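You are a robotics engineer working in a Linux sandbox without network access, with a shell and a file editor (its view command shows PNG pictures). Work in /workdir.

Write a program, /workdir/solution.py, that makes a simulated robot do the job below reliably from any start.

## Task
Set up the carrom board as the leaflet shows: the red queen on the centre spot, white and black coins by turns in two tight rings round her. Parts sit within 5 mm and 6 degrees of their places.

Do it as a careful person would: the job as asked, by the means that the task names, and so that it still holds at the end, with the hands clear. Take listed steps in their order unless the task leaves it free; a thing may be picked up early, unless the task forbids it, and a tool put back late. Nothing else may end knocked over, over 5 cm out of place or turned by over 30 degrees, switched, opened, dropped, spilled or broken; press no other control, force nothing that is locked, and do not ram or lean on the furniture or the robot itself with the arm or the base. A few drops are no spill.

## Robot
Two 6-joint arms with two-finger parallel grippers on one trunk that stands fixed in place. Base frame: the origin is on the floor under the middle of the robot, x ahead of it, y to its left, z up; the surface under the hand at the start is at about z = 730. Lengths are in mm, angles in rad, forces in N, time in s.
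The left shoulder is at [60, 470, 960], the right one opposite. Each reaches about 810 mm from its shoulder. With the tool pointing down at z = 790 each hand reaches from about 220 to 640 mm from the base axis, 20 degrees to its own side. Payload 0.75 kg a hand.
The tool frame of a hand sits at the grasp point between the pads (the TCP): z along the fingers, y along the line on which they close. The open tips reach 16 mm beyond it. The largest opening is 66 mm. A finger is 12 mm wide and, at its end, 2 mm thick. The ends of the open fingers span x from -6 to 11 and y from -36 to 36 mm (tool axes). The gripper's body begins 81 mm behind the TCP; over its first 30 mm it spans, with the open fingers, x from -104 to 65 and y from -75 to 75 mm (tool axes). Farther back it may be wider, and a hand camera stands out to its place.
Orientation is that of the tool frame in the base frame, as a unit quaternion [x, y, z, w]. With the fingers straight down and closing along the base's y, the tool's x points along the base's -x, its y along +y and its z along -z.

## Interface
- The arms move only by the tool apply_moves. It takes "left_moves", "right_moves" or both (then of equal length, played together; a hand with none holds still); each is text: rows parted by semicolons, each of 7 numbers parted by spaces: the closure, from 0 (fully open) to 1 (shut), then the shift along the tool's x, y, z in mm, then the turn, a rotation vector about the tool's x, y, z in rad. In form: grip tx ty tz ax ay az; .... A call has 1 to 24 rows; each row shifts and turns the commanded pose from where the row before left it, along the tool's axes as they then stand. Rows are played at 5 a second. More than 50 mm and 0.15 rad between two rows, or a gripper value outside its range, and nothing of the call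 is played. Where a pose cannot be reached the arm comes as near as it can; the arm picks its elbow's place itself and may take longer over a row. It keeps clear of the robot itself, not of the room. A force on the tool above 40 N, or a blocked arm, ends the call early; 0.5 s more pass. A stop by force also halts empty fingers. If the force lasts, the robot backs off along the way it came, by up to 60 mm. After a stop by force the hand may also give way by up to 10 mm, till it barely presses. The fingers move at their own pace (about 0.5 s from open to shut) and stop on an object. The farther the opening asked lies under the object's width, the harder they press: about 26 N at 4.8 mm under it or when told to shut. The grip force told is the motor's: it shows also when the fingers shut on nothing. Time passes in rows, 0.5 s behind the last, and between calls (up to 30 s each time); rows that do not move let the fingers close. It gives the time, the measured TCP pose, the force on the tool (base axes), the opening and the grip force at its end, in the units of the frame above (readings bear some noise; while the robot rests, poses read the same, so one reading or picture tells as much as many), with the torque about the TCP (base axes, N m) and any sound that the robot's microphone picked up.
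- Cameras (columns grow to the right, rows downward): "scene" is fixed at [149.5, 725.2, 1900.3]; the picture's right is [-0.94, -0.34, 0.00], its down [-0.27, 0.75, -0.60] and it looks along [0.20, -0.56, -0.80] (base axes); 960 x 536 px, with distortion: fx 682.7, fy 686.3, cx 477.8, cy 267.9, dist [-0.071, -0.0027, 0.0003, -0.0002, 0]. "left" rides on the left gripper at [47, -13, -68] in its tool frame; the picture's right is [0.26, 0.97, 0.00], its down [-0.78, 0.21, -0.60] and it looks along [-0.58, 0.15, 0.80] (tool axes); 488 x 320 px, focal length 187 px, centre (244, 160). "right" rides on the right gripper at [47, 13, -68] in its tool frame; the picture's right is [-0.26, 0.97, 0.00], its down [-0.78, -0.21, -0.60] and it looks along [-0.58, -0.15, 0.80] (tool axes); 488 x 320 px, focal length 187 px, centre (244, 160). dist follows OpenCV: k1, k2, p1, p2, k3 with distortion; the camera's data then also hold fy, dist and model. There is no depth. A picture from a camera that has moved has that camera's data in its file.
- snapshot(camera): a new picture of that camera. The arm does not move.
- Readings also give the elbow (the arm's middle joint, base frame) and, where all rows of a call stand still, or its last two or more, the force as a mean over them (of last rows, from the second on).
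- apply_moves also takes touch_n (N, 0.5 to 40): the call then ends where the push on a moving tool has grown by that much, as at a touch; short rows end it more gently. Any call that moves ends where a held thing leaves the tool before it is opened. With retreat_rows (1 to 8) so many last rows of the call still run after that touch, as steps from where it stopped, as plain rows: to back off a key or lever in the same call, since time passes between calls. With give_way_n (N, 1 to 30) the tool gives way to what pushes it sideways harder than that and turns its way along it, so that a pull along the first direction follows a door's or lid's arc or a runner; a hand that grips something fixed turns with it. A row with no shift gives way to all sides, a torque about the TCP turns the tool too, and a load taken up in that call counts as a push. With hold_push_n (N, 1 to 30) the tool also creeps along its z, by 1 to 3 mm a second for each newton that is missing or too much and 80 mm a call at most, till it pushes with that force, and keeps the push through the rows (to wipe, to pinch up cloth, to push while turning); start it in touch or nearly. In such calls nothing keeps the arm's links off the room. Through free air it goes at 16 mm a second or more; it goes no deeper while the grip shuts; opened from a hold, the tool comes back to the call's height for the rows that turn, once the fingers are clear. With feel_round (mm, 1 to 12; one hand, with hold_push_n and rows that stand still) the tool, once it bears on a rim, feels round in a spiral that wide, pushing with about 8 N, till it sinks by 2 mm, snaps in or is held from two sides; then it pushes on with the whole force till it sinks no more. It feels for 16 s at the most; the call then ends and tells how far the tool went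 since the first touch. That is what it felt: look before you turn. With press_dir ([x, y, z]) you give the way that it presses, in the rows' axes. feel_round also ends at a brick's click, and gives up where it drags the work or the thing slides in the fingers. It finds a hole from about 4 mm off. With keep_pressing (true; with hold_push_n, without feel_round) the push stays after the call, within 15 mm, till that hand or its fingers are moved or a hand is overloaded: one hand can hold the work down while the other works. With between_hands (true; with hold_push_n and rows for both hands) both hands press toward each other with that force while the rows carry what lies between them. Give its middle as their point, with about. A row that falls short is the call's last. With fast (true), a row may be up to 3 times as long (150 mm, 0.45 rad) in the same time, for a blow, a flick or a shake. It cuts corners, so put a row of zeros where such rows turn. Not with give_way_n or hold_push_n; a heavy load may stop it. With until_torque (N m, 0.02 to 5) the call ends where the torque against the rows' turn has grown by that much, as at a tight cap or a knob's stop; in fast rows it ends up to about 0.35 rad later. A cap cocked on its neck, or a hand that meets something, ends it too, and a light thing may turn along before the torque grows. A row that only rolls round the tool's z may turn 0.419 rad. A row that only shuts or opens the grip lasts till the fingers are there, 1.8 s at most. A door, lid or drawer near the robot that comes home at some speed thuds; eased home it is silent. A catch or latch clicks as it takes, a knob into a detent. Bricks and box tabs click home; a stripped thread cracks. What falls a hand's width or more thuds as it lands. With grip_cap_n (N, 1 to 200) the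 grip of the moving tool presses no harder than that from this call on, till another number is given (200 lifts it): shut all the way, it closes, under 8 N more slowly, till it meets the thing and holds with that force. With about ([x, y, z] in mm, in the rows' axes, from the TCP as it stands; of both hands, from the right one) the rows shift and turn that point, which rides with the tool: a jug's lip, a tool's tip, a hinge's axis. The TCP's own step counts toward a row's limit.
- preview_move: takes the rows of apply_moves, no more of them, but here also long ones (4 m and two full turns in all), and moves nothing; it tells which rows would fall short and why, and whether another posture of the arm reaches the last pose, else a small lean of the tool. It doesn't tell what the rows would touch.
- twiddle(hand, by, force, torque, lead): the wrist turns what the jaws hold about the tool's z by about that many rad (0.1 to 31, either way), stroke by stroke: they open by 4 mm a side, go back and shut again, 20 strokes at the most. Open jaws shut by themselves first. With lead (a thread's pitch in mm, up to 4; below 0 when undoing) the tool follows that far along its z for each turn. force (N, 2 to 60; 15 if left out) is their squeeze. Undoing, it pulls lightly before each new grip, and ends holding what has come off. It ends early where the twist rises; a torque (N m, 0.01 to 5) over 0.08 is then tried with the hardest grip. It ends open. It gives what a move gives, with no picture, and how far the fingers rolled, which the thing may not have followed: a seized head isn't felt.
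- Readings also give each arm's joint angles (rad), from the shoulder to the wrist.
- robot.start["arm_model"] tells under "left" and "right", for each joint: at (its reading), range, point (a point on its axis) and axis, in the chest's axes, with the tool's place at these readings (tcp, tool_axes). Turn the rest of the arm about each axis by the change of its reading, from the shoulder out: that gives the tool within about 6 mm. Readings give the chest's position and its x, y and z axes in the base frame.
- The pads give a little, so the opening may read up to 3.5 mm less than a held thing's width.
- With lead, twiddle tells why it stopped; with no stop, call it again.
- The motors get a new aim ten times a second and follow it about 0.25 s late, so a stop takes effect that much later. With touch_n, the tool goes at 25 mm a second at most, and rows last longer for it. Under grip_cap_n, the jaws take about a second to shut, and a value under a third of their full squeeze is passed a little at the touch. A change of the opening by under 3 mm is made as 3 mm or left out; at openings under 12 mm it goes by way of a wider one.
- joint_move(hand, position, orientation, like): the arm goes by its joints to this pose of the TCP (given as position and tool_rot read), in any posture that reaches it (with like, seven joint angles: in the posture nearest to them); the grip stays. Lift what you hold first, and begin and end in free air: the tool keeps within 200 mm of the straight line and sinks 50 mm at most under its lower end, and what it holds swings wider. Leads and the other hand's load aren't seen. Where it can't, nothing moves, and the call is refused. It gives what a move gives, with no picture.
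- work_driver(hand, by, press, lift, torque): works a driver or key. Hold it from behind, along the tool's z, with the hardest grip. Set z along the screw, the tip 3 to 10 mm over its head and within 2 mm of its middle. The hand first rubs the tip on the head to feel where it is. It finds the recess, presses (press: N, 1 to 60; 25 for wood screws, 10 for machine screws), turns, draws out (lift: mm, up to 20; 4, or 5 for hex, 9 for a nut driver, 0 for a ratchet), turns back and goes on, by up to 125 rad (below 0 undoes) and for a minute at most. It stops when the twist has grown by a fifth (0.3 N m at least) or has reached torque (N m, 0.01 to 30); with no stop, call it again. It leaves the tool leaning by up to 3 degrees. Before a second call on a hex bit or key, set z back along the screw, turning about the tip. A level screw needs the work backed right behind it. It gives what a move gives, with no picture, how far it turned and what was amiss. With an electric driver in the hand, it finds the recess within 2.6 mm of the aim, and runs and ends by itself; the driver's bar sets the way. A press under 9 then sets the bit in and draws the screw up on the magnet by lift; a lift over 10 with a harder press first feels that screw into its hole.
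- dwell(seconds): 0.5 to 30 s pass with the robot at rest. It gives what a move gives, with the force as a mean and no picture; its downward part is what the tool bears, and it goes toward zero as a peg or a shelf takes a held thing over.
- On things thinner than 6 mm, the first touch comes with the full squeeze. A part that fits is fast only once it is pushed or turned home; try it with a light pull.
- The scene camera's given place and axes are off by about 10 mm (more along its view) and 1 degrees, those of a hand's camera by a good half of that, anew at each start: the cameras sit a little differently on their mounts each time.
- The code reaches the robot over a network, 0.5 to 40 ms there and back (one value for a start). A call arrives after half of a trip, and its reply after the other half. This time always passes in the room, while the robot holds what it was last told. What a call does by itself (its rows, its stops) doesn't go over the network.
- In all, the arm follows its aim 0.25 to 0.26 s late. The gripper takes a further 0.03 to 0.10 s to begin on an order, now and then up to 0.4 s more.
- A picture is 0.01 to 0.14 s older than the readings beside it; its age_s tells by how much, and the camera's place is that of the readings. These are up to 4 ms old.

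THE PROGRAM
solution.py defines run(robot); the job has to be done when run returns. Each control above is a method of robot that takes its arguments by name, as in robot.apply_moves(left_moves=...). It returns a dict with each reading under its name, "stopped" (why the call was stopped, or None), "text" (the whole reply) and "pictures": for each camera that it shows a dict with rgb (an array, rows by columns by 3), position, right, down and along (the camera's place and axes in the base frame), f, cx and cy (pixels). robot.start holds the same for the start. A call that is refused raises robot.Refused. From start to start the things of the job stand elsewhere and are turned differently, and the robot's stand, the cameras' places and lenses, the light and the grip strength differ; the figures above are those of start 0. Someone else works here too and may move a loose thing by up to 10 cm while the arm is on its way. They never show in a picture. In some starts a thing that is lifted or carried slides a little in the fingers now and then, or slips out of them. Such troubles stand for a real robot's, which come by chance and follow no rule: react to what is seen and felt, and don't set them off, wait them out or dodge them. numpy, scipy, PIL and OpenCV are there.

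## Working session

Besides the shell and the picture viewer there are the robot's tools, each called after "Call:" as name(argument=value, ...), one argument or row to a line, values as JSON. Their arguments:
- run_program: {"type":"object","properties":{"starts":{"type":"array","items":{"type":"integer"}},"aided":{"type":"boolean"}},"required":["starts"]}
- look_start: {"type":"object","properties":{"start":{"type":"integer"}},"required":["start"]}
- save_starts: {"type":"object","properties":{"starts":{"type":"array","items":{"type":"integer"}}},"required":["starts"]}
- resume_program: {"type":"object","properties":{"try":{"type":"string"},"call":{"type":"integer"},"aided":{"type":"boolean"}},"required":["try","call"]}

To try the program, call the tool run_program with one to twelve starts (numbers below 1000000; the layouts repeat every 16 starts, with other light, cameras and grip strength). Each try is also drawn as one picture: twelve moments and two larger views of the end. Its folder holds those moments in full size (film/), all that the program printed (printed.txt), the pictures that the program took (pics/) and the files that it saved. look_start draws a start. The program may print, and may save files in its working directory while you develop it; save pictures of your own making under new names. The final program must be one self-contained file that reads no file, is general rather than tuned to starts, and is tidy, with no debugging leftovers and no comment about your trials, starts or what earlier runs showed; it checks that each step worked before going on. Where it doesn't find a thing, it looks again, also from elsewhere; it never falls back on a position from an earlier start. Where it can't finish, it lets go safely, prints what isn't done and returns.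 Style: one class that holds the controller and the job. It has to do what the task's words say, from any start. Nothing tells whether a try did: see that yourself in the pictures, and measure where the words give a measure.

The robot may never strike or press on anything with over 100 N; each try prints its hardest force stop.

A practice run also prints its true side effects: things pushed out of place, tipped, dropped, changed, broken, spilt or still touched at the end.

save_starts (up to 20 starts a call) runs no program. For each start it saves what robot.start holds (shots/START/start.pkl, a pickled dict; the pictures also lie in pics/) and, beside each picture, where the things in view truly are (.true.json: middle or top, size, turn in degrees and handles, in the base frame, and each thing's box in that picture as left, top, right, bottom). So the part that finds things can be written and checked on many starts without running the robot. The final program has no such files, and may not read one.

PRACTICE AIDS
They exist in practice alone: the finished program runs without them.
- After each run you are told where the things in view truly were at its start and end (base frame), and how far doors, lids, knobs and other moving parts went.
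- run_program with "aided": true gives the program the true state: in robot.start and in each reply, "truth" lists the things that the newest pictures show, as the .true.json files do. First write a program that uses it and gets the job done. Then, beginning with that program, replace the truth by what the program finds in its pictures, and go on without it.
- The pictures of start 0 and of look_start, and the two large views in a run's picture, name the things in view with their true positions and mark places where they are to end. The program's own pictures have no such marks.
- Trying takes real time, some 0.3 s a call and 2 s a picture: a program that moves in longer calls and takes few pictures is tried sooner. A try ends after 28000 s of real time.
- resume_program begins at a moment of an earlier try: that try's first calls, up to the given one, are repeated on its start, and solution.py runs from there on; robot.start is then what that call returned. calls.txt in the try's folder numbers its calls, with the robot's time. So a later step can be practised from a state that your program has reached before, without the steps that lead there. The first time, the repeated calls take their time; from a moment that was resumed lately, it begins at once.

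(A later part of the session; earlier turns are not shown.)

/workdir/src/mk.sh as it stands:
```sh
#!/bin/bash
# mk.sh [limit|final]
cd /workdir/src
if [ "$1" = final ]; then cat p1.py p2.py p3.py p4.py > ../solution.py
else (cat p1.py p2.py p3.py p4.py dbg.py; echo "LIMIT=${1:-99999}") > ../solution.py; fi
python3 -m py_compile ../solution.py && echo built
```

```bash
cd /workdir/src && cat p4.py
```

```text
    # ---- Keeping track of the coins

    def note_coins(self, view, middle, span):
        """Bring the list of coins up to date with what a picture shows."""
        found = [coin for coin in self.find_coins(view, middle, span) if coin.support > LEAST_SUPPORT[coin.kind]]
        self.coins = [coin for coin in self.coins
                      if all(distance(coin.at, new.at) > (13 if coin.tilted else 22) for new in found)]
        unseen, self.coins = self.coins, self.coins + found
        for coin in unseen:
            outline = self.rings(view, coin.at, [RADIUS])
            in_view = sample(view.clear, outline).mean() > 0.85 and distance(coin.at, middle) < span - 5
            if in_view and not coin.tilted and self.is_gone(view, coin):
                self.forget(coin)

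    def is_gone(self, view, coin):
        """Whether a coin has left; the queen, hard to tell from the centre spot, stays once she is hemmed in."""
        neighbours = sum(0 < distance(coin.at, other.at) < PITCH + 5 for other in self.coins)
        hemmed_in = coin.kind == "red" and neighbours > 2 and self.count("red") == 1
        return not hemmed_in and not self.shows(view, coin)

    def forget(self, coin):
        """Strike a coin off the list; a search will begin where the first of its kind went missing."""
        if not coin.tilted and not self.lacks(coin.kind):
            self.plan_search(coin.kind, coin.at)
        self.vacated.append(coin.at)
        self.coins = [other for other in self.coins if other is not coin]

    def refit(self, view, coin, slack=14.0):
        """Measure a coin anew from close by."""
        if coin.tilted:
            fits = [fit for fit in self.find_tilted(view, coin.kind) if distance(fit.at, coin.at) < slack]
        else:
            fits = self.find_coins(view, coin.at, slack) + [self.fit_coin(view, coin.at, 2.0)]
        fits = [fit for fit in fits if fit and fit.kind == coin.kind]
        if fits:
            coin.at = max(fits, key=lambda fit: fit.support).at
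        elif coin.tilted or not self.shows(view, coin):
            self.forget(coin)
            raise Interrupted(f"a {coin.kind} coin is no longer where it was seen")

    def look_over(self, point, height):
        """Look at the coins round a point with the hand on that side."""
        hand = "left" if point[1] > 150 else "right"
        self.use(hand)
        if not self.held[hand]:
            self.opening[hand] = FULL_OPEN
        heel = at_height(point - 25 * heading(self.easy_bearing(hand, point)), height)
        self.travel(hand, self.easy_stance(hand, np.clip(heel, *LOOK_LIMITS)))
        view = self.look(hand)
        self.note_coins(view, point, 1.5 * height)
        return view

    def check_calibration(self, view):
        """Have the hands calibrated anew if a picture of the board does not show it where it should be."""
        if not view.on_board and self.calibrations_left:
            self.calibrated = set()
            raise Interrupted("the board is not where it was")

    def inspect(self):
        """Measure the pattern."""
        self.check_calibration(self.look_over(np.zeros(3), MIDDLE_LOOK))

    def failures(self, coin):
        """How often a coin has been tried in vain where it lies."""
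        return sum(distance(coin.at, at) < 10 for at in self.tried)

    def count(self, kind):
        return sum(coin.kind == kind and self.failures(coin) < 3 for coin in self.coins)

    def lacks(self, kind):
        return self.count(kind) < self.stock[kind]

    def plan_search(self, kind, start=None):
        """Plan a tour of the lookouts, from start or else from beside the board, then close along the frame."""
        if start is None:
            start = np.array([-90.0, -350.0 if kind == "black" else 350.0, 0.0])
        lookouts = sorted(LOOKOUTS, key=lambda point: distance(point, start))
        self.tours[kind] = ([(start, FAR_LOOK), (start, NEAR_LOOK)] + [(point, FAR_LOOK) for point in lookouts]
                            + [(point, NEAR_LOOK) for point in FRAME_LOOKOUTS[::1 if start[1] < 0 else -1]])

    def search(self, kind):
        """Go on with the tour till all coins of a kind are known; those not found are sought again when due."""
        checked = [coin.at for coin in self.coins if coin.tilted]
        while self.tours[kind]:
            view = self.look_over(*self.tours[kind].pop(0))
            for suspect in self.find_tilted(view, kind)[:3] if self.lacks(kind) else []:
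                if self.lacks(kind) and all(distance(suspect.at, at) > 20 for at in checked):
                    checked.append(suspect.at)
                    nearer = self.find_tilted(self.look_over(suspect.at, NEAR_LOOK), kind)
                    if self.lacks(kind):
                        self.coins += [coin for coin in nearer if distance(coin.at, suspect.at) < 15][:1]
            if not self.lacks(kind):
                return
        self.stock[kind] = self.count(kind)

    def laid(self, place):
        """The coin that lies on this place or nearly, or None."""
        return next((coin for coin in self.coins if coin.kind == place.kind and not coin.tilted
                     and distance(coin.at, place.at) < 14), None)

    def loose_coins(self):
        laid = [self.laid(place) for place in self.places]
        return [coin for coin in self.coins if not any(coin is other for other in laid)]

    def room_along(self, start, end, moving=None):
        """How near the middle of any other coin a straight way comes."""
        return min([distance_from_way(coin.at, start, end) for coin in self.coins if coin is not moving] + [99.0])

    # ---- Handling one coin

    def clearance(self, stance, others):
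        """The least gap between the open hand and the frame, the robot's stand or these coins."""
        sections = (-6, 5, 2, 16), (-8, 7, 6, 8), (-10, 10, 13, -8)
        fingers = [(x, side * (PICK_OPENING / 2 + y), z) for side in (-1, 1)
                   for back, front, y, z in sections for x in (back, 0, front)]
        body = [(-112, y, z) for y in (-25, 25) for z in (-120, -85)]
        points = transform(self.tool_at(stance), fingers + body)
        in_base = transform(np.linalg.inv(self.base()), points)
        out = off_centre(points)
        gaps = [np.max([out - FRAME_OUTER, FRAME_INNER - out, points[:, 2] - FRAME_TOP], 0),
                np.maximum(in_base[:, 0] - STAND_FRONT, in_base[:, 2] - STAND_TOP)]
        gaps += [np.maximum(distance(points, coin.at) - RADIUS, points[:, 2] - coin.at[2] - THICKNESS)
                 for coin in others]
        return np.min(gaps)

    def plan_grip(self, hand, coin):
        """The best stance in which to grip a coin and its clearance, or None.

        After a failure the fingers close along one or the other side of the
        trays, in case they met a rim.
        """
        others = [other for other in self.coins if other is not coin and distance(other.at, coin.at) < 70]
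        wanted = (self.easy_bearing(hand, coin.at), SIDE[hand] * np.pi / 2, 0.0)[self.failures(coin) % 3]
        plans = []
        for swing in np.arange(LEAST_SWING, 1.75, 0.08):
            bearing = self.azimuth(hand, coin.at) + SIDE[hand] * swing
            tilt = self.least_tilt(hand, coin.at, bearing)
            if tilt:
                stance = np.r_[coin.at - GRIP_OFFSET * heading(bearing), bearing, tilt]
                room = self.clearance(stance, others)
                plans.append((2 * abs(bearing - wanted) + 5 * tilt - min(room, 6), stance, room))
        return min(plans, key=lambda plan: plan[0])[1:] if plans else None

    def straddle(self, hand, coin, stance):
        """Bring the open fingers down round a coin; whether they got there."""
        forward = heading(stance[3])
        # The more the fingers lean, the less of their pads lies ahead of the heel.
        seat = (3 * coin.tilted - np.interp(stance[4], (LEAST_TILT, MOST_TILT), (GRIP_OFFSET, 2.0))) * forward
        if coin.tilted and self.failures(coin) % 2 == 0:
            seat[2] = THICKNESS    # every other try goes above a tray's rim, which the fingers may have pinched
        self.opening[hand] = PICK_OPENING
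        self.approach(hand, stance, *((35, 45) if coin.tilted else (10, 30)))
        self.refit(self.look(hand), coin)
        if coin.tilted:
            self.approach(hand, np.r_[coin.at + seat, stance[3:]], 3, 32)
            self.look(hand)
        self.nudge(hand, coin.at + seat - (1 if coin.tilted else 5) * forward + (0, 0, 11))
        for attempt in range(5):
            view = self.look(hand)
            if not coin.tilted:
                self.refit(view, coin)
            miss = coin.at + seat - self.heel(hand)
            down = miss[2] > (-1.8 if attempt < 2 else -3.5)    # by then they may be pressing on the floor
            blocked = attempt > 0 and miss[2] < -5.5
            if (down and abs(miss @ forward) < 2.3 and distance(miss, (0, 0)) < 4.2) or blocked or attempt == 4:
                break
            step = at_height(miss - 0.2 * (miss @ forward) * forward, max(miss[2] - 1, 0) if down else miss[2] - 1)
            self.nudge(hand, self.heel(hand) + step, 0.02, learn=False)
        if attempt > 1 or blocked:
            self.relax(hand)
        return distance(miss, (0, 0)) < 5 and miss[2] > -4

    def pick(self, hand, coin, stance):
        """Grip a coin and lift it; one that is tilted or was missed before is tried from wherever the fingers get."""
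        self.use(hand)
        if not self.straddle(hand, coin, stance) and not coin.tilted and self.failures(coin) < 3:
            raise Interrupted(f"the fingers did not get down round a {coin.kind} coin")
        self.set_opening(hand, 0.0)
        across_edge, across_faces = 24 < self.width(hand) < 31.5, 5 < self.width(hand) < 8.5
        if not across_edge and not across_faces:
            self.set_opening(hand, PICK_OPENING)
            raise Interrupted(f"the fingers missed a {coin.kind} coin")
        self.forget(coin)
        self.tried = [at for at in self.tried if distance(at, coin.at) > RADIUS]
        self.held[hand] = SimpleNamespace(kind=coin.kind, tilted=coin.tilted or across_faces, tilt=stance[4],
                                          hang=coin.tilted * max(0.0, self.heel(hand)[2] - coin.at[2]))
        self.withdraw(hand, 4, self.carry_height(coin.at) - min(coin.at[2], self.heel(hand)[2]))

    def holding(self, hand):
        return self.opening[hand] == 0 and self.width(hand) > 3.5

    def carry_height(self, point):
        """Coins are carried low, where a fall does least harm, but clear of what lies in the way."""
        if abs(off_centre(point) - FRAME_MIDDLE) < 65:
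            return FRAME_TOP + 13
        below = [coin.at[2] + (2 * RADIUS if coin.tilted else THICKNESS)
                 for coin in self.loose_coins() if distance(coin.at, point) < 65]
        return max(below + [0.0]) + 12

    def carry(self, hand, stance):
        """Take the held coin to just above a stance, past the pockets and round the pattern."""
        here, forward, hang = self.stance(hand), heading(stance[3]), self.held[hand].hang
        lane = 14.0
        if distance(stance, (0, 0)) < RING_ROAD:
            lane = max(lane, stance[:3] @ forward + np.sqrt(RING_ROAD ** 2 - np.cross(stance[:3], forward)[2] ** 2))
        entry = stance[:3] - lane * forward
        angles = [(np.arctan2(y, x) - LAY_BEARING) % (2 * np.pi) + LAY_BEARING for x, y in (here[:2], entry[:2])]
        radii = np.clip([distance(here, (0, 0)), distance(entry, (0, 0))], RING_ROAD, 175)
        if distance(here, (0, 0)) > 190:
            off_diagonal = angles[0] % (np.pi / 2) - np.pi / 4
            angles[0] += np.copysign(max(0.0, 0.38 - abs(off_diagonal)), off_diagonal)
        count = int(abs(angles[1] - angles[0]) / 0.19) + 2
        arc = np.linspace(*radii, count)[:, None] * heading(np.linspace(*angles, count))
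        corners = [at_height(here, 0), *arc, stance[:3] - 14 * forward]
        points = [point for start, end in zip(corners, corners[1:]) if distance(start, end) > 3
                  for point in self.divided(start, end, 27)]
        turning = np.minimum(1, np.arange(1, len(points) + 1) / max(1, len(points) - lane / 27))
        way = [np.r_[at_height(point, self.carry_height(point) + hang), here[3:] + share * (stance[3:] - here[3:])]
               for point, share in zip(points, turning)]
        self.arrive(hand, way, stance, 7, 10 + hang)

    def set_down(self, hand, spot, bearing):
        """Carry the held coin to a spot on the board and let go; the fingers stay round it."""
        held = self.held[hand]
        tilt = max(held.tilt, self.least_tilt(hand, spot, bearing) or MOST_TILT)
        stance = np.r_[spot - GRIP_OFFSET * heading(bearing), bearing, tilt]
        self.carry(hand, stance)
        self.check_calibration(self.look(hand))
        for _ in range(3):
            if self.heel(hand)[2] > 1.5 and not held.tilted:
                self.nudge(hand, stance[:3], learn=False)
        if not self.holding(hand):
            raise Interrupted(f"a {held.kind} coin slipped from the fingers")
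        if held.tilted:
            self.tip_out(hand)
        else:
            self.set_opening(hand, PICK_OPENING)
        self.held[hand] = None
        self.coins.append(new_coin(held.kind, at_height(self.heel(hand) + GRIP_OFFSET * heading(bearing), 0), 1.0))
        return self.coins[-1]

    def tip_out(self, hand):
        """Let go of a coin that was gripped on edge with the hand leaning, so that it falls flat."""
        level = self.command[hand]
        bearing = self.stance(hand)[3]
        lean = 0.55 * SIDE[hand] * heading(bearing) - 0.28 * heading(bearing + np.pi / 2)
        self.play(hand, self.rows_to(hand, shifted(level, np.r_[lean, 0, 0, 3])))
        self.set_opening(hand, PICK_OPENING)
        self.play(hand, self.rows_to(hand, shifted(self.command[hand], np.array([0, 0, 0, 0, 0, 30.0])))
                  + self.rows_to(hand, shifted(level, np.array([0, 0, 0, 0, 0, 30.0]))))
        self.relax(hand)

    def put_aside(self, hand):
        """Set the held coin down on a free spot, if possible on one that both hands reach."""
        def merit(spot):
            in_reach = self.least_tilt(hand, spot, self.easy_bearing(hand, spot)) is not None
            return in_reach, min(self.room_along(spot, spot), 54)

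        spot = max(SIDING * heading(SIDING_ANGLES), key=merit)
        self.use(hand)
        coin = self.set_down(hand, spot, self.easy_bearing(hand, spot))
        self.withdraw(hand, 10, 36)
        self.refit(self.look(hand), coin)

    def get_behind(self, coin, forward):
        """Bring the fingers down to the board behind a coin and narrow them."""
        for _ in range(3):
            self.nudge("right", coin.at - (PUSH_OFFSET + 5) * forward + (0, 0, 1.5), 0.05)
            self.refit(self.look("right"), coin)
            if (coin.at - self.heel("right")) @ forward > PUSH_OFFSET + 0.5:
                break
        self.opening["right"] = NARROW_OPENING
        for _ in range(3):
            self.nudge("right", at_height(self.heel("right"), min(self.heel("right")[2], self.push_height())),
                       learn=False)
            if self.heel("right")[2] < 1:
                break

    def push_height(self):
        """Fingers that lean far are kept on the board, as they ride up on a coin more easily."""
        return np.interp(self.stance("right")[4], (LEAST_TILT, 0.45), (0.0, -2.0))

    def push(self, coin, target, forward):
        """Push a coin home ahead of the narrowed fingers; False if they ride up on it."""
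        ahead = PUSH_OFFSET * forward
        for _ in range(12):
            left = (target - coin.at) @ forward
            if left < 0.9:
                break
            if ahead @ forward < 18.5 and self.heel("right")[2] > 1.5:
                return False
            goal = target - max(0.0, 0.3 * left - 0.6, left - 24) * forward
            self.nudge("right", at_height(goal - ahead, self.push_height()), np.clip(left / 900, 0.005, 0.025),
                       learn=False)
            coin.at = at_height(self.heel("right") + ahead, 0)
            self.refit(self.look("right"), coin)
            ahead = at_height(coin.at - self.heel("right"), 0)
        return True

    def lay(self, place):
        """Set the held coin down short of its place and push it home."""
        bearing = np.interp(distance(place.at, self.shoulder("right")), (690, 735),
                            (LAY_BEARING, self.straight_bearing("right", place.at)))
        forward, short = heading(bearing), 22.0
        while (self.least_tilt("right", place.at - short * forward, bearing) or np.pi) > self.held["right"].tilt + 0.05:
            short += 2
        coin = self.set_down("right", place.at - short * forward, bearing)
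        for _ in range(5):
            self.get_behind(coin, forward)
            if self.push(coin, place.at, forward):
                break
            self.relax("right")
            self.withdraw("right", 0, 10)
        self.withdraw("right", 25, 30)
        self.inspect()

    def can_drag(self, point):
        return self.least_tilt("right", point, self.straight_bearing("right", point)) is not None

    def drag(self, hand, coin, target):
        """Draw a coin along with the fingertips resting on its top, where they hide it."""
        far = distance(coin.at, self.shoulder(hand)) > 640
        bearing = (self.straight_bearing if far else self.easy_bearing)(hand, coin.at)
        forward = heading(bearing)
        seat = (0, 0, THICKNESS) - GRIP_OFFSET * forward
        stance = np.r_[coin.at + seat, bearing, self.least_tilt(hand, coin.at, bearing) or MOST_TILT]
        self.use(hand)
        self.opening[hand] = DRAG_OPENING
        self.approach(hand, stance, 14, 22)
        self.refit(self.look(hand), coin)
        if distance(coin.at, target) < GOOD_ENOUGH:
            return
        for short, height in ((3, 8), (0.5, 4), (0, -3)):
            self.nudge(hand, coin.at + seat - short * forward + (0, 0, height), 0.02, learn=False)
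            self.look(hand)
        seat = self.heel(hand) - coin.at
        for _ in range(14):
            left = distance(coin.at, target)
            if left < 0.8:
                break
            step = (target - coin.at) * min(0.9, 25 / left)
            height = min(seat[2], THICKNESS - 1) - min(0.3 + 0.15 * left, 4.0)
            self.nudge(hand, at_height(self.heel(hand) + step, coin.at[2] + height),
                       np.clip(left / 600, 0.005, 0.03), learn=False)
            self.look(hand)
            coin.at = at_height(self.heel(hand) - seat, coin.at[2])
        self.relax(hand)
        self.withdraw(hand, 0, 30)
        if distance(coin.at, (0, 0)) > 90:
            self.look_over(coin.at, MIDDLE_LOOK)
        self.inspect()

    # ---- The job

    def from_base(self, point):
        return transform(self.base(), point)

    def search_board(self):
        """Look for the board from several places within the right hand's reach."""
        for point in ((470, -190, 910), (430, -120, 880), (500, -300, 900), (400, -20, 900), (380, -250, 950)):
            self.travel("right", self.easy_stance("right", self.from_base(point), 0.56))
            if self.find_board(self.picture("right"), 3):
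                return
        raise Interrupted("the board was not found")

    def learn_mount(self, hand):
        """Learn how the camera sits on the hand from the fingertips, seen against the board."""
        if hand in self.fingertips and self.fit_mount(*self.fingertips[hand]):
            return
        edges = []
        for count, point in enumerate(CALIBRATION[hand]):
            self.travel(hand, self.easy_stance(hand, np.array(point)))
            for opening in (FULL_OPEN, 46, 28):
                self.set_opening(hand, opening)
                view = self.picture(hand)
                edges += self.fingertip_edges(view, -1) + self.fingertip_edges(view, 1)
            if count and self.fit_mount(view, edges):
                self.fingertips[hand] = view, edges
                return
        raise Interrupted(f"the {hand} fingertips were not made out")

    def learn_offsets(self, hand):
        """Learn the joints' offsets from looks at the board in different postures."""
        found = False
        if not self.held[hand]:
            self.opening[hand] = PICK_OPENING
        for count, point in enumerate(CALIBRATION[hand][2:] + CALIBRATION[hand]):
            self.travel(hand, self.easy_stance(hand, np.array(point), 0.45))
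            found = (found and self.look(hand).on_board) or self.find_board(self.picture(hand), 2)
            if found and count >= 3:
                return
        raise Interrupted(f"the {hand} hand's camera did not find the board")

    def prepare(self):
        """Find the board and calibrate the hands, taking nothing for known."""
        if not self.calibrations_left:
            raise Unfinished("the hands could not be calibrated")
        self.calibrations_left -= 1
        for hand in HANDS:
            self.active = hand
            move = self.jump if self.command[hand] is None else self.travel
            move(hand, self.easy_stance(hand, self.from_base((420, -SIDE[hand] * 400, 930))))
        self.state, self.covariance = first_estimate()
        self.coins, self.tried, self.vacated, self.calibrated = [], [], [], set()
        for kind in self.stock:
            self.plan_search(kind)
        self.search_board()
        self.covariance = first_estimate()[1]    # that first sight of the board is only a guide
        for hand in reversed(HANDS):
            self.use(hand)
            self.learn_mount(hand)
            self.learn_offsets(hand)
            self.calibrated.add(hand)
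        self.inspect()

    def fetch(self, coins):
        """Pick up the handiest of these coins; if all are hemmed in, draw one into the open."""
        options = []
        for coin in coins:
            for rank, hand in enumerate(("right", "left") if coin.at[1] < 170 else ("left",)):
                plan = self.failures(coin) < 9 and self.plan_grip(hand, coin)
                if plan:
                    options.append(((self.failures(coin), -min(plan[1], 1.0), off_centre(coin.at) > FRAME_INNER,
                                     rank, coin.support < 0.6, -coin.at[0]), hand, coin, *plan))
        if not options:
            raise Unfinished(f"a {coins[0].kind} coin cannot be picked up")
        _, hand, coin, stance, room = min(options, key=lambda option: option[0])
        self.tried.append(coin.at)
        level = None if coin.tilted else self.floor_level(coin.at)
        if level == 0 and room < 0.5 and self.can_drag(coin.at) and self.failures(coin) % 3:
            self.clear_away(coin)
        elif level == TRAY_FLOOR and self.failures(coin) % 3 == 0:
            self.draw_from_rim(hand, coin)
        else:
            self.pick(hand, coin, stance)

    def clear_away(self, coin):
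        """Draw a coin to a free spot outside the ring road."""
        spots = [radius * heading(angle) for radius in (150, 180) for angle in np.arange(2.0, 6.0, 0.1)]

        def cost(spot):
            start = coin.at + 6 * (spot - coin.at) / (distance(spot, coin.at) + 1e-9)
            return (distance(spot, coin.at) - 20 * min(self.room_along(start, spot, coin), 33)
                    - 10 * min(self.room_along(spot, spot, coin), 55) + 300 * (distance(spot, coin.at) < 20))

        self.drag("right", coin, min(filter(self.can_drag, spots), key=cost))

    def draw_from_rim(self, hand, coin):
        """Draw a coin towards the middle of its tray, which is known from where coins lie or lay."""
        spots = [at for at in self.vacated + [other.at for other in self.coins]
                 if self.floor_level(at) == TRAY_FLOOR and at[1] * coin.at[1] >= 0]
        x, y, _ = np.mean(spots, 0) - coin.at
        self.drag(hand, coin, coin.at + 30 * heading(np.arctan2(y, x)))

    def obstacles(self, place):
        """The coins in the way of filling a place: loose ones near the pattern and laid ones behind it."""
        forward = heading(LAY_BEARING)
        empty = [other.at for other in self.places if not self.laid(other)]
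        loose = [coin for coin in self.loose_coins() if distance(coin.at, empty).min() < 33
                 or (distance(coin.at, (0, 0)) < RING_ROAD + 20 and coin.at @ forward < 40)]
        behind = [self.laid(other) for other in self.places
                  if self.laid(other) and (place.at - other.at) @ forward > 0.45 * distance(place.at, other.at)]
        return loose + behind

    def error(self, place):
        return distance(self.laid(place).at, place.at) if self.laid(place) else np.inf

    def fill(self, place):
        """Take the next step towards filling a place."""
        spares = [coin for coin in self.loose_coins() if coin.kind == place.kind]
        obstacles = self.obstacles(place)
        strays = [coin for coin in spares if distance(coin.at, place.at) < 110 and not coin.tilted
                  and self.can_drag(coin.at) and self.room_along(coin.at, place.at, coin) > 26]
        if len(obstacles) > 1 and strays and place.repairs < 3 and self.can_drag(place.at):
            self.repair(place, strays[0])
        elif obstacles or spares:
            self.fetch(obstacles or spares)
        else:
            self.stock[place.kind] = self.count(place.kind) + 1
            self.plan_search(place.kind)
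            self.search(place.kind)
            if not any(coin.kind == place.kind for coin in self.loose_coins()):
                raise Unfinished(f"a {place.kind} coin was not found")

    def repair(self, place, coin):
        place.repairs += 1
        self.drag("right", coin, place.at)

    def advance(self):
        """Do what is needed next; False once nothing is."""
        empty = next((place for place in self.places if not self.laid(place)), None)
        off = [place for place in self.places if self.laid(place) and place.repairs < 6
               and self.error(place) > GOOD_ENOUGH + 0.25 * place.repairs and self.can_drag(self.laid(place).at)]
        missing = [kind for kind in ("black", "white", "red") if self.lacks(kind)]
        held = self.held["right"]
        if len(self.calibrated) < len(HANDS):
            self.prepare()
        elif held and empty and held.kind == empty.kind and not held.tilted and not self.obstacles(empty):
            self.lay(empty)
        elif held or self.held["left"]:
            self.put_aside("right" if held else "left")
        elif missing:
            self.search(missing[0])
        elif off:
            worst = max(off, key=self.error)
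            self.repair(worst, self.laid(worst))
        elif empty:
            self.fill(empty)
        else:
            return False
        return True

    def get_clear(self, hand):
        """Rise from where a step broke off, and note whether the held coin is lost."""
        if self.held[hand] and not self.holding(hand):
            self.plan_search(self.held[hand].kind, at_height(self.heel(hand), 0))
            self.held[hand] = None
        if not self.held[hand] and self.opening[hand] == 0:
            self.opening[hand] = PICK_OPENING
        self.rise(hand)

    def recover(self):
        """After a step broke off: get clear, and see what became of the coins."""
        spot = at_height(self.heel(self.active), 0)
        self.get_clear(self.active)
        if len(self.calibrated) == len(HANDS):
            self.look_over(spot, FAR_LOOK)
            self.inspect()

    def work(self):
        shaken = False
        for _ in range(MOST_STEPS):
            if self.knocks > MOST_KNOCKS:
                raise Unfinished("the arms keep running into something")
            try:
                if shaken:
                    self.recover()
                shaken = False
                if not self.advance():
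                    return
            except Interrupted as reason:
                print(f"Beginning anew: {reason}.")
                shaken = True
        raise Unfinished("too many steps went wrong")

    def leave(self, hand):
        """Set down what the hand still holds and take it off the board."""
        for _ in range(3):
            try:
                self.get_clear(hand)
                if self.held[hand]:
                    self.put_aside(hand)
                self.park(hand)
                return
            except Interrupted as reason:
                print(f"While leaving: {reason}.")

    def set_up(self):
        try:
            self.work()
        except Unfinished as reason:
            print(f"Giving up: {reason}.")
        self.calibrations_left = 0
        for hand in sorted(HANDS, key=lambda hand: hand != self.active):
            self.leave(hand)
        wrong = [place for place in self.places if self.error(place) > TOLERANCE]
        for place in wrong:
            print(f"Not done: the {place.kind} coin at {place.at[:2].round()} mm from the centre spot.")
        if not wrong:
            print(f"The board is set up; no coin is more than {max(map(self.error, self.places)):.1f} mm off.")


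def run(robot):
    Carrom(robot).set_up()
```

```bash
cd /workdir/src && cat x_move.py; echo ------; cat x_drop2.py; echo ------; cat dbg.py; cat lg.sh; ls /workdir /workdir/tries 2>/dev/null | tail -30
```

```text
class Exp(Dbg):
    count_carry=0
    def shove(s):
        rng=np.random.default_rng(s.robot.n)
        old=s.base();size=[8,25,60,90][s.count_carry%4];a=rng.uniform(0,7)
        move=shifted(np.eye(4),np.r_[0,0,rng.uniform(-1,1)*size/500,size*heading(a)])
        s.state[BASE]=step_between(np.eye(4),move@old)
        for c in s.coins:
            if off_centre(c.at)>FRAME_OUTER: c.at=transform(move,c.at)
        s.L('SHOVE',size);s.ev.append('SHOVE%d:%d'%(s.robot.n,size))
    def pick(s,h,coin,st):
        if off_centre(coin.at)>FRAME_OUTER:
            s.n_off=getattr(s,'n_off',0)+1
        super().pick(h,coin,st)
        if off_centre(coin.at)>FRAME_OUTER and s.n_off in (3,6,9,12):
            s.shove();s.count_carry+=1
Dbg=Exp
------

class Exp(Dbg):
    def set_up(s):
        s.prepare()
        for k in ('black','white','red'):
            if s.count(k)<s.stock[k]: s.search(k)
        rng=np.random.default_rng(int(abs(s.state[BASE,3])*1000))
        spots=[]
        for hand,kind in (('left','white'),('right','black')):
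            sg=-SIDE[hand]
            C=[c for c in s.coins if c.kind==kind]
            near=sorted(C,key=lambda c:abs(c.at[1]))[:5];near.sort(key=lambda c:c.at[0])
            far=sorted(C,key=lambda c:-abs(c.at[1]))[:4]
            P=[(-140,sg*rng.uniform(210,218)),(-70,sg*rng.uniform(251,258)),(0,sg*rng.uniform(208,216)),(near[1].at[0],near[1].at[1]-sg*rng.uniform(22,34)),tuple(far[0].at[:2]+19*heading(rng.uniform(0,7))[:2]),(-170,sg*rng.uniform(250,256))]
            todo=list(near)+[c for c in s.coins if c.kind=='red']*(hand=='left')+[far[1]]
            order=[1,0,2,3,4,5]
            for p,c in zip(P,[todo[i] for i in order]):
                try:
                    s.pick(hand,c,s.plan_grip(hand,c)[0])
                    st=s.easy_stance(hand,np.array([*p,26.0]));st[:3]-=GRIP_OFFSET*heading(st[3])
                    s.travel(hand,st);s.look(hand);s.nudge(hand,st[:3]);s.set_opening(hand,PICK_OPENING);s.held[hand]=None
                    s.withdraw(hand,0,30);spots.append(np.array([*p,0.0]))
                except Interrupted as e: print(e);s.get_clear(hand)
        for h in HANDS: s.park(h)
        s.coins=[c for c in s.coins if False]
        s.L('DROPPED');print('dropped at call',s.robot.n)
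        for k in s.stock: s.plan_search(k)
        s.tried=[]
        super().set_up()
Dbg=Exp
------


import pickle, time, traceback, sys
np.set_printoptions(precision=1,suppress=True,linewidth=220,sign=' ')
class Counted:
    def __init__(s,r): s.r=r;s.n=0;s.start=r.start;s.Refused=r.Refused;s.truth=None
    def __getattr__(s,k):
        f=getattr(s.r,k)
        def g(**kw):
            s.n+=1;x=f(**kw)
            if k=='snapshot': s.truth=x.get('truth')
            return x
        return g
class Dbg(Carrom):
    def __init__(s,r):
        s.f=open('log.txt','w');s.V=[];s.phase='';s.t0=time.time();s.ev=[];super().__init__(r)
    def L(s,*a):
        print(s.robot.n,*a,file=s.f,flush=True)
    def picture(s,h):
        v=super().picture(h);s.V.append(dict(n=s.robot.n,hand=h,phase=s.phase,f=v.focal,fits=[],width=s.width(h),q=s.joints(h),held=s.held[h] and s.held[h].kind,truth=s.robot.truth,gains=s.gains[h].copy()));s.rec(v);return v
    def rec(s,v):
        s.V[-1].update(camera=v.camera,on=v.on_board,tool=s.tool(v.hand),mount=s.mount(v.hand),state=s.state.copy(),coins=[(c.kind,c.at) for c in s.coins])
    def look(s,h):
        a=s.heel(h);v=super().look(h);s.rec(v);st=s.stance(h)
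        s.L('   look',int(v.on_board),'heel',st[:3],np.degrees(st[3:]),'corr',st[:3]-a);return v
    def find_board(s,v,least):
        ok=super().find_board(v,least);s.rec(v);s.L('find_board',ok,s.state[BASE][2:]*[57.3,1,1,1]);return ok
    def fit_mount(s,v,E):
        ok=super().fit_mount(v,E);s.L('mount',ok,s.mount(v.hand)[:3,3],np.array([(project(v,s.mount(v.hand),p)-u)@n for p,u,n in E]));return ok
    def fit_coin(s,v,guess,*a,**k):
        c=super().fit_coin(v,guess,*a,**k)
        if c: s.V[-1]['fits'].append((c.kind,guess,c.at,c.support))
        return c
    def refit(s,v,coin,*a):
        s.V[-1]['refit']=(coin.kind,coin.at,a);super().refit(v,coin,*a);d=coin.at-s.heel(v.hand);b=s.stance(v.hand)[3];F=s.V[-1]['fits']
        s.L('     coin',coin.at,'rel',np.array([d@heading(b),d@heading(b+np.pi/2),d[2]]),'sup %.2f'%(F and F[0][3] or 0))
    def note_coins(s,v,*a):
        s.V[-1]['note']=a;old=list(s.coins);super().note_coins(v,*a);F=[c for c in s.coins if not any(c is o for o in old)];s.L('     seen',' '.join('%s%.1f,%.1f,%.0f(%.1f)'%(k.kind[0],*k.at,k.support) for k in F))
    def errs(s):
        return ' '.join('%s%.1f'%(p.kind[0],distance(s.laid(p).at,p.at)) if s.laid(p) else '-' for p in s.places)
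    def inspect(s):
        s.phase='inspect';super().inspect();s.L('STATE',s.errs(),'| loose',''.join(sorted(c.kind[0] for c in s.loose_coins())))
    def drive(s,h,path,learn=True):
        q0=s.true_joints(h);super().drive(h,path,learn);q=s.true_joints(h)
        s.L('  drive',h[0],len(path),'goal',s.heel(h,path[-1]),'err',s.heel(h)-s.heel(h,path[-1]),'dq',np.round(1e3*(path[-1]-q0)).astype(int),'lag',np.round(1e3*(s.aim[h]-s.joints(h))).astype(int))
    def set_opening(s,h,w):
        super().set_opening(h,w);s.L('  opening',h[0],w,s.width(h),s.reading[h+'_grip_force'])
    def order(s,h,/,*a,**k):
        try: super().order(h,*a,**k)
        except Interrupted as e:
            s.L('STOP',str(e)[:90],s.heel(h));raise
    def pick(s,h,coin,st):
        s.phase='pick';s.L('PICK',h,coin.kind,coin.at,np.degrees(st[3:]),'up'*coin.tilted,'t',s.reading['clock'],round(time.time()-s.t0));super().pick(h,coin,st)
    def advance(s):
        if s.robot.n>LIMIT: raise SystemExit
        return super().advance()
    def lay(s,p):
        s.phase='lay';s.L('LAY',p.at);super().lay(p)
    def put_aside(s,h):
        s.phase='aside';s.L('ASIDE',h);super().put_aside(h)
    def drag(s,h,c,t):
        s.phase='drag';s.L('DRAG',c.kind,c.at,t);s.ev.append('drag%d'%s.robot.n);super().drag(h,c,t)
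    def search(s,k):
        s.phase='search';s.L('SEARCH',k,s.count(k),len(s.tours[k]),s.tours[k][:1]);s.ev.append('search%d'%s.robot.n);super().search(k)
    def recover(s):
        s.phase='recover';s.L('RECOVER');s.ev.append('recover%d'%s.robot.n);super().recover()
def run(robot):
    c=Dbg(Counted(robot))
    try: c.set_up()
    except SystemExit: pass
    except BaseException: traceback.print_exc(file=sys.stdout)
    pickle.dump(c.V,open('views.pkl','wb'))
    print('calls',c.robot.n,'real',round(time.time()-c.t0),'err',c.errs(),'|',*c.ev[:14],len(c.ev))
#!/bin/bash
# lg.sh run from to
awk -v a=$2 -v b=$3 '$1>=a && $1<=b' /workdir/runs/$1/log.txt | sed -E 's/ +/ /g; s/\[ /[/g; s/ \]/]/g' | cut -c1-${4:-200}
/workdir:
__pycache__
dev
pics
runs
shots
solution.py
src
start0
tmp
```

```bash
cd /workdir/src && ./mk.sh 2500 && cat x_move.py >> ../solution.py && python3 -m py_compile ../solution.py
```

```text
built
```

Call:
run_program(
  starts=[270,273,278,281],
)

```text
start 270: the program ran to its end; ended at 1105 s after 876 calls; force stops 0; side effects: none; picture: runs/044_start270/film.png
truly, at the start (base frame, mm): carrom board middle [538.0, -97.0, 744.0], turned -90.0 degrees; red queen middle [535.0, 308.0, 740.0], turned -7.0 degrees; white carrom coin middle [328.0, 270.0, 740.0], turned -7.0 degrees; white carrom coin middle [378.0, 268.0, 740.0], turned -7.0 degrees; white carrom coin middle [430.0, 260.0, 740.0], turned -7.0 degrees; white carrom coin middle [477.0, 256.0, 740.0], turned -7.0 degrees; white carrom coin middle [530.0, 247.0, 740.0], turned -7.0 degrees; white carrom coin middle [336.0, 331.0, 740.0], turned -7.0 degrees; white carrom coin middle [388.0, 325.0, 740.0], turned -7.0 degrees; white carrom coin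 middle [436.0, 317.0, 740.0], turned -7.0 degrees; white carrom coin middle [487.0, 314.0, 740.0], turned -7.0 degrees; black carrom coin middle [323.0, -498.0, 740.0], turned -1.0 degrees; black carrom coin middle [377.0, -496.0, 740.0], turned -1.0 degrees; black carrom coin middle [427.0, -497.0, 740.0], turned -1.0 degrees; black carrom coin middle [475.0, -495.0, 740.0], turned -1.0 degrees; black carrom coin middle [525.0, -498.0, 740.0], turned -1.0 degrees
truly, at the end (base frame, mm): carrom board middle [543.0, -91.0, 744.0], turned -90.0 degrees; red queen middle [543.0, -89.0, 748.0], turned -52.0 degrees; white carrom coin middle [512.0, -144.0, 748.0], turned -8.0 degrees; white carrom coin middle [482.0, -92.0, 748.0], turned -21.0 degrees; white carrom coin middle [528.0, -63.0, 748.0], turned -34.0 degrees; white carrom coin middle [512.0, -38.0, 748.0], turned -46.0 degrees; white carrom coin middle [574.0, -144.0, 748.0], turned -13.0 degrees; white carrom coin middle [528.0, -116.0, 748.0], turned -29.0 degrees; white carrom coin middle [574.0, -90.0, 748.0], turned -45.0 degrees; white carrom coin middle [604.0, -91.0, 748.0], turned -40.0 degrees; black carrom coin middle [498.0, -117.0, 748.0], turned -7.0 degrees; black carrom coin middle [559.0, -118.0, 748.0], turned 12.0 degrees; black carrom coin middle [543.0, -144.0, 748.0], turned -37.0 degrees; black carrom coin middle [512.0, -91.0, 748.0], turned 13.0 degrees; black carrom coin middle [589.0, -64.0, 748.0], turned 23.0 degrees; black carrom coin middle [496.0, -64.0, 748.0], turned -8.0 degrees
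Beginning anew: the board is not where it was.
Beginning anew: the left arm: stopped in row 22 (left hand): the held thing left the tool; the commanded pose is now the measured one.
Beginning anew: the board is not where it was.
Beginning anew: the board is not where it was.
Beginning anew: the fingers did not get down round a black coin.
The board is set up; no coin is more than 2.4 mm off.
calls 876 real 622 err w1.8 b0.8 b0.7 b1.2 w0.9 w0.8 w0.8 w1.4 r2.4 b0.4 b1.3 b0.8 b0.9 w2.0 w0.5 w0.9 b1.4 b0.7 w1.2 | search52 search60 SHOVE151:8 SHOVE243:25 recover245 search277 search284 recover324 SHOVE408:60 recover410 search442 search451 SHOVE550:90 recover552 17

start 273: the program ran to its end; ended at 1148 s after 861 calls; force stops 0; side effects: none; picture: runs/044_start273/film.png
truly, at the start (base frame, mm): carrom board middle [538.0, -97.0, 744.0], turned -90.0 degrees; red queen middle [538.0, 304.0, 740.0], turned -8.0 degrees; white carrom coin middle [330.0, 268.0, 740.0], turned -8.0 degrees; white carrom coin middle [381.0, 265.0, 740.0], turned -8.0 degrees; white carrom coin middle [433.0, 257.0, 740.0], turned -8.0 degrees; white carrom coin middle [480.0, 253.0, 740.0], turned -8.0 degrees; white carrom coin middle [533.0, 243.0, 740.0], turned -8.0 degrees; white carrom coin middle [339.0, 328.0, 740.0], turned -8.0 degrees; white carrom coin middle [391.0, 322.0, 740.0], turned -8.0 degrees; white carrom coin middle [438.0, 314.0, 740.0], turned -8.0 degrees; white carrom coin middle [490.0, 310.0, 740.0], turned -8.0 degrees; black carrom coin middle [326.0, -494.0, 740.0], turned -5.0 degrees; black carrom coin middle [380.0, -496.0, 740.0], turned -5.0 degrees; black carrom coin middle [430.0, -499.0, 740.0], turned -5.0 degrees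; black carrom coin middle [478.0, -501.0, 740.0], turned -5.0 degrees; black carrom coin middle [528.0, -507.0, 740.0], turned -5.0 degrees
truly, at the end (base frame, mm): carrom board middle [541.0, -112.0, 744.0], turned -91.0 degrees; red queen middle [542.0, -112.0, 748.0], turned -51.0 degrees; white carrom coin middle [572.0, -166.0, 748.0], turned -8.0 degrees; white carrom coin middle [525.0, -138.0, 748.0], turned -25.0 degrees; white carrom coin middle [509.0, -165.0, 748.0], turned -38.0 degrees; white carrom coin middle [526.0, -86.0, 748.0], turned -44.0 degrees; white carrom coin middle [573.0, -59.0, 748.0], turned -44.0 degrees; white carrom coin middle [480.0, -111.0, 748.0], turned -24.0 degrees; white carrom coin middle [511.0, -58.0, 748.0], turned -24.0 degrees; white carrom coin middle [604.0, -112.0, 748.0], turned -41.0 degrees; white carrom coin middle [573.0, -112.0, 748.0], turned -42.0 degrees; black carrom coin middle [556.0, -138.0, 748.0], turned -7.0 degrees; black carrom coin middle [510.0, -112.0, 748.0], turned 5.0 degrees; black carrom coin middle [587.0, -139.0, 748.0], turned 8.0 degrees; black carrom coin middle [495.0, -139.0, 748.0], turned 16.0 degrees; black carrom coin middle [588.0, -85.0, 748.0], turned 23.0 degrees
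Beginning anew: the board is not where it was.
Beginning anew: the board is not where it was.
Beginning anew: the board is not where it was.
The board is set up; no coin is more than 2.0 mm off.
calls 861 real 642 err w0.8 b1.0 b0.6 b1.5 w1.3 w1.2 w2.0 w0.2 r1.5 b0.7 b0.3 b0.2 b0.7 w1.0 w1.1 w0.5 b0.4 b0.1 w0.5 | search52 search54 SHOVE140:8 SHOVE228:25 recover230 search262 search265 SHOVE392:60 recover396 search429 search436 SHOVE524:90 recover526 search557 15

start 278: the program ran to its end; ended at 1091 s after 806 calls; force stops 0; side effects: none; picture: runs/044_start278/film.png
truly, at the start (base frame, mm): carrom board middle [590.0, -82.0, 744.0], turned -90.0 degrees; red queen middle [609.0, 306.0, 740.0], turned 0.0 degrees; white carrom coin middle [408.0, 244.0, 740.0], turned 0.0 degrees; white carrom coin middle [458.0, 248.0, 740.0], turned 0.0 degrees; white carrom coin middle [511.0, 246.0, 740.0], turned 0.0 degrees; white carrom coin middle [558.0, 249.0, 740.0], turned 0.0 degrees; white carrom coin middle [612.0, 246.0, 740.0], turned 0.0 degrees; white carrom coin middle [409.0, 305.0, 740.0], turned 0.0 degrees; white carrom coin middle [461.0, 305.0, 740.0], turned 0.0 degrees; white carrom coin middle [509.0, 304.0, 740.0], turned 0.0 degrees; white carrom coin middle [561.0, 307.0, 740.0], turned 0.0 degrees; black carrom coin middle [399.0, -514.0, 740.0], turned 8.0 degrees; black carrom coin middle [453.0, -504.0, 740.0], turned 8.0 degrees; black carrom coin middle [502.0, -496.0, 740.0], turned 8.0 degrees; black carrom coin middle [549.0, -487.0, 740.0], turned 8.0 degrees; black carrom coin middle [598.0, -482.0, 740.0], turned 8.0 degrees
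truly, at the end (base frame, mm): carrom board middle [591.0, -81.0, 744.0], turned -90.0 degrees; red queen middle [591.0, -82.0, 748.0], turned -44.0 degrees; white carrom coin middle [560.0, -135.0, 748.0], turned 3.0 degrees; white carrom coin middle [530.0, -81.0, 748.0], turned -14.0 degrees; white carrom coin middle [623.0, -81.0, 748.0], turned -22.0 degrees; white carrom coin middle [654.0, -82.0, 748.0], turned -45.0 degrees; white carrom coin middle [622.0, -28.0, 748.0], turned -46.0 degrees; white carrom coin middle [622.0, -134.0, 748.0], turned -8.0 degrees; white carrom coin middle [575.0, -107.0, 748.0], turned -20.0 degrees; white carrom coin middle [575.0, -54.0, 748.0], turned -24.0 degrees; white carrom coin middle [560.0, -28.0, 748.0], turned -39.0 degrees; black carrom coin middle [592.0, -134.0, 748.0], turned 20.0 degrees; black carrom coin middle [544.0, -55.0, 748.0], turned 26.0 degrees; black carrom coin middle [545.0, -108.0, 748.0], turned 30.0 degrees; black carrom coin middle [592.0, -28.0, 748.0], turned 36.0 degrees; black carrom coin middle [638.0, -55.0, 748.0], turned 32.0 degrees
Beginning anew: a white coin is no longer where it was seen.
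Beginning anew: the board is not where it was.
Beginning anew: the board is not where it was.
Beginning anew: the board is not where it was.
The board is set up; no coin is more than 1.9 mm off.
calls 806 real 590 err w0.3 b0.6 b1.3 b0.4 w1.9 w0.9 w0.9 w0.9 r0.7 b0.7 b0.8 b1.0 b0.6 w0.4 w0.5 w0.1 b0.1 b1.2 w0.8 | search52 search54 SHOVE142:8 recover185 search190 SHOVE204:25 recover206 search239 search242 SHOVE361:60 recover365 search398 search401 SHOVE505:90 17

start 281: the program ran to its end; ended at 836 s after 629 calls; force stops 1, the hardest at 40 N; side effects: none; picture: runs/044_start281/film.png
truly, at the start (base frame, mm): carrom board middle [638.0, -97.0, 744.0], turned -90.0 degrees; red queen middle [665.0, 313.0, 740.0], turned -12.0 degrees; white carrom coin middle [455.0, 295.0, 740.0], turned -12.0 degrees; white carrom coin middle [505.0, 288.0, 740.0], turned -12.0 degrees; white carrom coin middle [556.0, 275.0, 740.0], turned -12.0 degrees; white carrom coin middle [603.0, 267.0, 740.0], turned -12.0 degrees; white carrom coin middle [654.0, 253.0, 740.0], turned -12.0 degrees; white carrom coin middle [469.0, 355.0, 740.0], turned -12.0 degrees; white carrom coin middle [519.0, 343.0, 740.0], turned -12.0 degrees; white carrom coin middle [566.0, 332.0, 740.0], turned -12.0 degrees; white carrom coin middle [617.0, 324.0, 740.0], turned -12.0 degrees; black carrom coin middle [452.0, -516.0, 740.0], turned 8.0 degrees; black carrom coin middle [506.0, -506.0, 740.0], turned 8.0 degrees; black carrom coin middle [555.0, -498.0, 740.0], turned 8.0 degrees; black carrom coin middle [602.0, -489.0, 740.0], turned 8.0 degrees; black carrom coin middle [652.0, -484.0, 740.0], turned 8.0 degrees
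truly, at the end (base frame, mm): carrom board middle [644.0, -95.0, 744.0], turned -91.0 degrees; red queen middle [644.0, -96.0, 748.0], turned -60.0 degrees; white carrom coin middle [456.0, 295.0, 740.0], turned -13.0 degrees; white carrom coin middle [506.0, 288.0, 740.0], turned -13.0 degrees; white carrom coin middle [615.0, -42.0, 748.0], turned -37.0 degrees; white carrom coin middle [676.0, -96.0, 748.0], turned -51.0 degrees; white carrom coin middle [676.0, -42.0, 748.0], turned -62.0 degrees; white carrom coin middle [470.0, 355.0, 740.0], turned -13.0 degrees; white carrom coin middle [521.0, 343.0, 740.0], turned -13.0 degrees; white carrom coin middle [630.0, -68.0, 748.0], turned -41.0 degrees; white carrom coin middle [707.0, -95.0, 748.0], turned -80.0 degrees; black carrom coin middle [453.0, -516.0, 740.0], turned 8.0 degrees; black carrom coin middle [597.0, -69.0, 748.0], turned 31.0 degrees; black carrom coin middle [556.0, -498.0, 740.0], turned 8.0 degrees; black carrom coin middle [645.0, -42.0, 748.0], turned 24.0 degrees; black carrom coin middle [691.0, -69.0, 748.0], turned 24.0 degrees
Beginning anew: the board is not where it was.
Beginning anew: the board is not where it was.
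Beginning anew: the board is not where it was.
Beginning anew: the board was not found.
Beginning anew: the board was not found.
Beginning anew: the board was not found.
Beginning anew: the board was not found.
Beginning anew: the board was not found.
Giving up: the hands could not be calibrated.
While leaving: the right arm: stopped in row 2 (right hand): the force on the tool passed its limit at 40 N (the readings are from after the stop); the commanded pose is now the measured one.
Not done: the white coin at [ 31.  53.] mm from the centre spot.
Not done: the black coin at [ 46.  27.] mm from the centre spot.
Not done: the black coin at [  0.  53.] mm from the centre spot.
Not done: the black coin at [ 15.  27.] mm from the centre spot.
Not done: the white coin at [ 62.   0.] mm from the centre spot.
Not done: the white coin at [-31.  53.] mm from the centre spot.
Not done: the white coin at [ 31.   0.] mm from the centre spot.
Not done: the white coin at [-15.  27.] mm from the centre spot.
Not done: the red coin at [ 0.  0.] mm from the centre spot.
Not done: the black coin at [ 46. -27.] mm from the centre spot.
Not done: the black coin at [-46.  27.] mm from the centre spot.
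Not done: the black coin at [-31.   0.] mm from the centre spot.
Not done: the black coin at [ 15. -27.] mm from the centre spot.
Not done: the white coin at [-15. -27.] mm from the centre spot.
Not done: the white coin at [-62.   0.] mm from the centre spot.
Not done: the white coin at [ 31. -53.] mm from the centre spot.
Not done: the black coin at [-46. -27.] mm from the centre spot.
Not done: the black coin at [ -0. -53.] mm from the centre spot.
Not done: the white coin at [-31. -53.] mm from the centre spot.
calls 629 real 474 err - - - - - - - - - - - - - - - - - - - | search52 search58 SHOVE143:8 SHOVE255:25 recover257 search290 search293 SHOVE425:60 recover429 search463 search466 SHOVE550:90 recover552 recover565 18
```

```bash
cd /workdir/src && ./lg.sh 044_start281 548 640 150 | grep -v drive | head -60; cat pic.py
```

```text
548 look 0 heel [-148.8 -356. -10.4] [42.9 19.2] corr [0. 0. 0.]
548 coin [-146.1 -351.3 -11.8] rel [5.1 1.6 -1.3] sup 0.67
549 opening r 0.0 28.8 27.5
550 SHOVE 90
550 LAY [-30.8 0. 0.]
552 look 0 heel [-48.5 -31.9 7.7] [60. 17.3] corr [0. 0. 0.]
552 RECOVER
557 find_board False [0. -550. 100. -744.]
559 find_board False [0. -550. 100. -744.]
561 find_board False [0. -550. 100. -744.]
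563 find_board False [0. -550. 100. -744.]
565 find_board False [0. -550. 100. -744.]
565 RECOVER
570 find_board False [0. -550. 100. -744.]
572 find_board False [0. -550. 100. -744.]
574 find_board False [0. -550. 100. -744.]
576 find_board False [0. -550. 100. -744.]
578 find_board False [0. -550. 100. -744.]
578 RECOVER
583 find_board False [0. -550. 100. -744.]
585 find_board False [0. -550. 100. -744.]
587 find_board False [0. -550. 100. -744.]
589 find_board False [0. -550. 100. -744.]
591 find_board False [0. -550. 100. -744.]
591 RECOVER
596 find_board False [0. -550. 100. -744.]
598 find_board False [0. -550. 100. -744.]
600 find_board False [0. -550. 100. -744.]
602 find_board False [0. -550. 100. -744.]
604 find_board False [0. -550. 100. -744.]
604 RECOVER
609 find_board False [0. -550. 100. -744.]
611 find_board False [0. -550. 100. -744.]
613 find_board False [0. -550. 100. -744.]
615 find_board False [0. -550. 100. -744.]
617 find_board False [0. -550. 100. -744.]
617 RECOVER
619 ASIDE right
622 look 0 heel [-143.6 84. 13.8] [75.5 17.8] corr [0. 0. 0.]
626 STOP the right arm: stopped in row 2 (right hand): the force on the tool passed its limit at 40 [-131.9 84.8 -0.8]
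import sys,pickle,os,glob
sys.path.insert(0,'/workdir/dev')
exec(open('/workdir/src/p1.py').read()+open('/workdir/src/p2.py').read()+open('/workdir/src/p3.py').read()+open('/workdir/src/p4.py').read())
from sheet import sheet
np.set_printoptions(precision=2,suppress=True,linewidth=180)
def views(run):
    V=pickle.load(open(f'/workdir/runs/{run}/views.pkl','rb'))
    F=sorted([f for f in glob.glob(f'/workdir/runs/{run}/pics/*.png') if '/000_' not in f],key=lambda f:int(os.path.basename(f).split('_')[0]))
    for v,f in zip(V,F): v['file']=f
    return {v['n']:v for v in V if 'file' in v}
def rgb(run,v): return cv2.imread(v['file'])[...,::-1].copy()
def replay(run,v,gains=None):
    c=Carrom.__new__(Carrom);c.gains={v['hand']:np.array(v.get('gains',np.ones(3)) if gains is None else gains,float)};c.marks,c.mark_normals,c.mark_kinds,c.mark_sights=board_marks()
    c.robot=SimpleNamespace(snapshot=lambda camera:{'pictures':{camera:dict(rgb=rgb(run,v),f=v['f'],cx=244,cy=160)}})
    c.camera=lambda h:v['camera'];c.mount=lambda h:v['mount'];c.width=lambda h:v['width'];c.tool=lambda h:v['tool']
    c.queen_laid=True;c.coins=[SimpleNamespace(kind=k,at=a) for k,a in v['coins']];c.held={v['hand']:v['held']}
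    return c,c.picture(v['hand'])
def dots(im,U,col,k,o):
    for u in U:
        cv2.circle(im,tuple(int(x) for x in np.clip((u-o+.5)*k-.5,-9,9999).round()),1 if k>2 else 0,col,-1)
if __name__=='__main__':
    run=sys.argv[1];V=views(run);ims=[];mode=sys.argv[2]
    k,o,sz,cols={'z':(3,np.array([140,20]),(200,170),3),'f':(1,np.array([0,0]),(488,320),4),'m':(2,np.array([110,0]),(260,200),3)}[mode[0]]
    for n in sys.argv[3:]:
        for n in([m for m in V if int(n.split('-')[0])<=m<=int(n.split('-')[-1])]):
            v=V[n];c,view=replay(run,v)
            im=cv2.resize(rgb(run,v)[o[1]:o[1]+sz[1],o[0]:o[0]+sz[0]],None,fx=k,fy=k,interpolation=cv2.INTER_CUBIC)
            if 'o' in mode:
                for kind,g,at,s in v['fits']:
                    if at is not None: dots(im,c.rings(view,at,[14.3])[:,0],{'white':(0,0,255),'black':(255,255,0),'red':(0,255,255)}[kind],k,o)
                if v['on']: dots(im,project(view,view.camera,c.marks),(0,255,0),k,o)
            cv2.putText(im,str(n),(5,im.shape[0]-8),0,0.7,(0,255,255),2);ims.append(im)
    sheet(ims,min(cols,len(ims)))
```

```bash
cd /workdir/src && python3 pic.py 044_start281 f 552-565 && ./lg.sh 044_start281 0 20 150 | grep -v drive | head -20
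```

```text
4 find_board True [3.8 -657.9 77.2 -744.]
6 opening r 66.0 66.0 0.2
8 opening r 46 46.0 0.0
10 opening r 28 28.0 0.0
13 opening r 66.0 66.0 0.0
15 opening r 46 46.0 0.0
17 opening r 28 28.0 0.1
18 mount True [42.7 12.3 -68.6] [-0.2 -0. -0.6 -0. 0.2 -0.1 -0.3 -0. 0. -0.1 -0.2 -0.1 -0.1 -0. 0.5 -0. 0.1 -0. 0.2 0.1 -0. 0. -0.2 -0.1]
20 find_board True [3.8 -653.2 74.5 -743.9]
```

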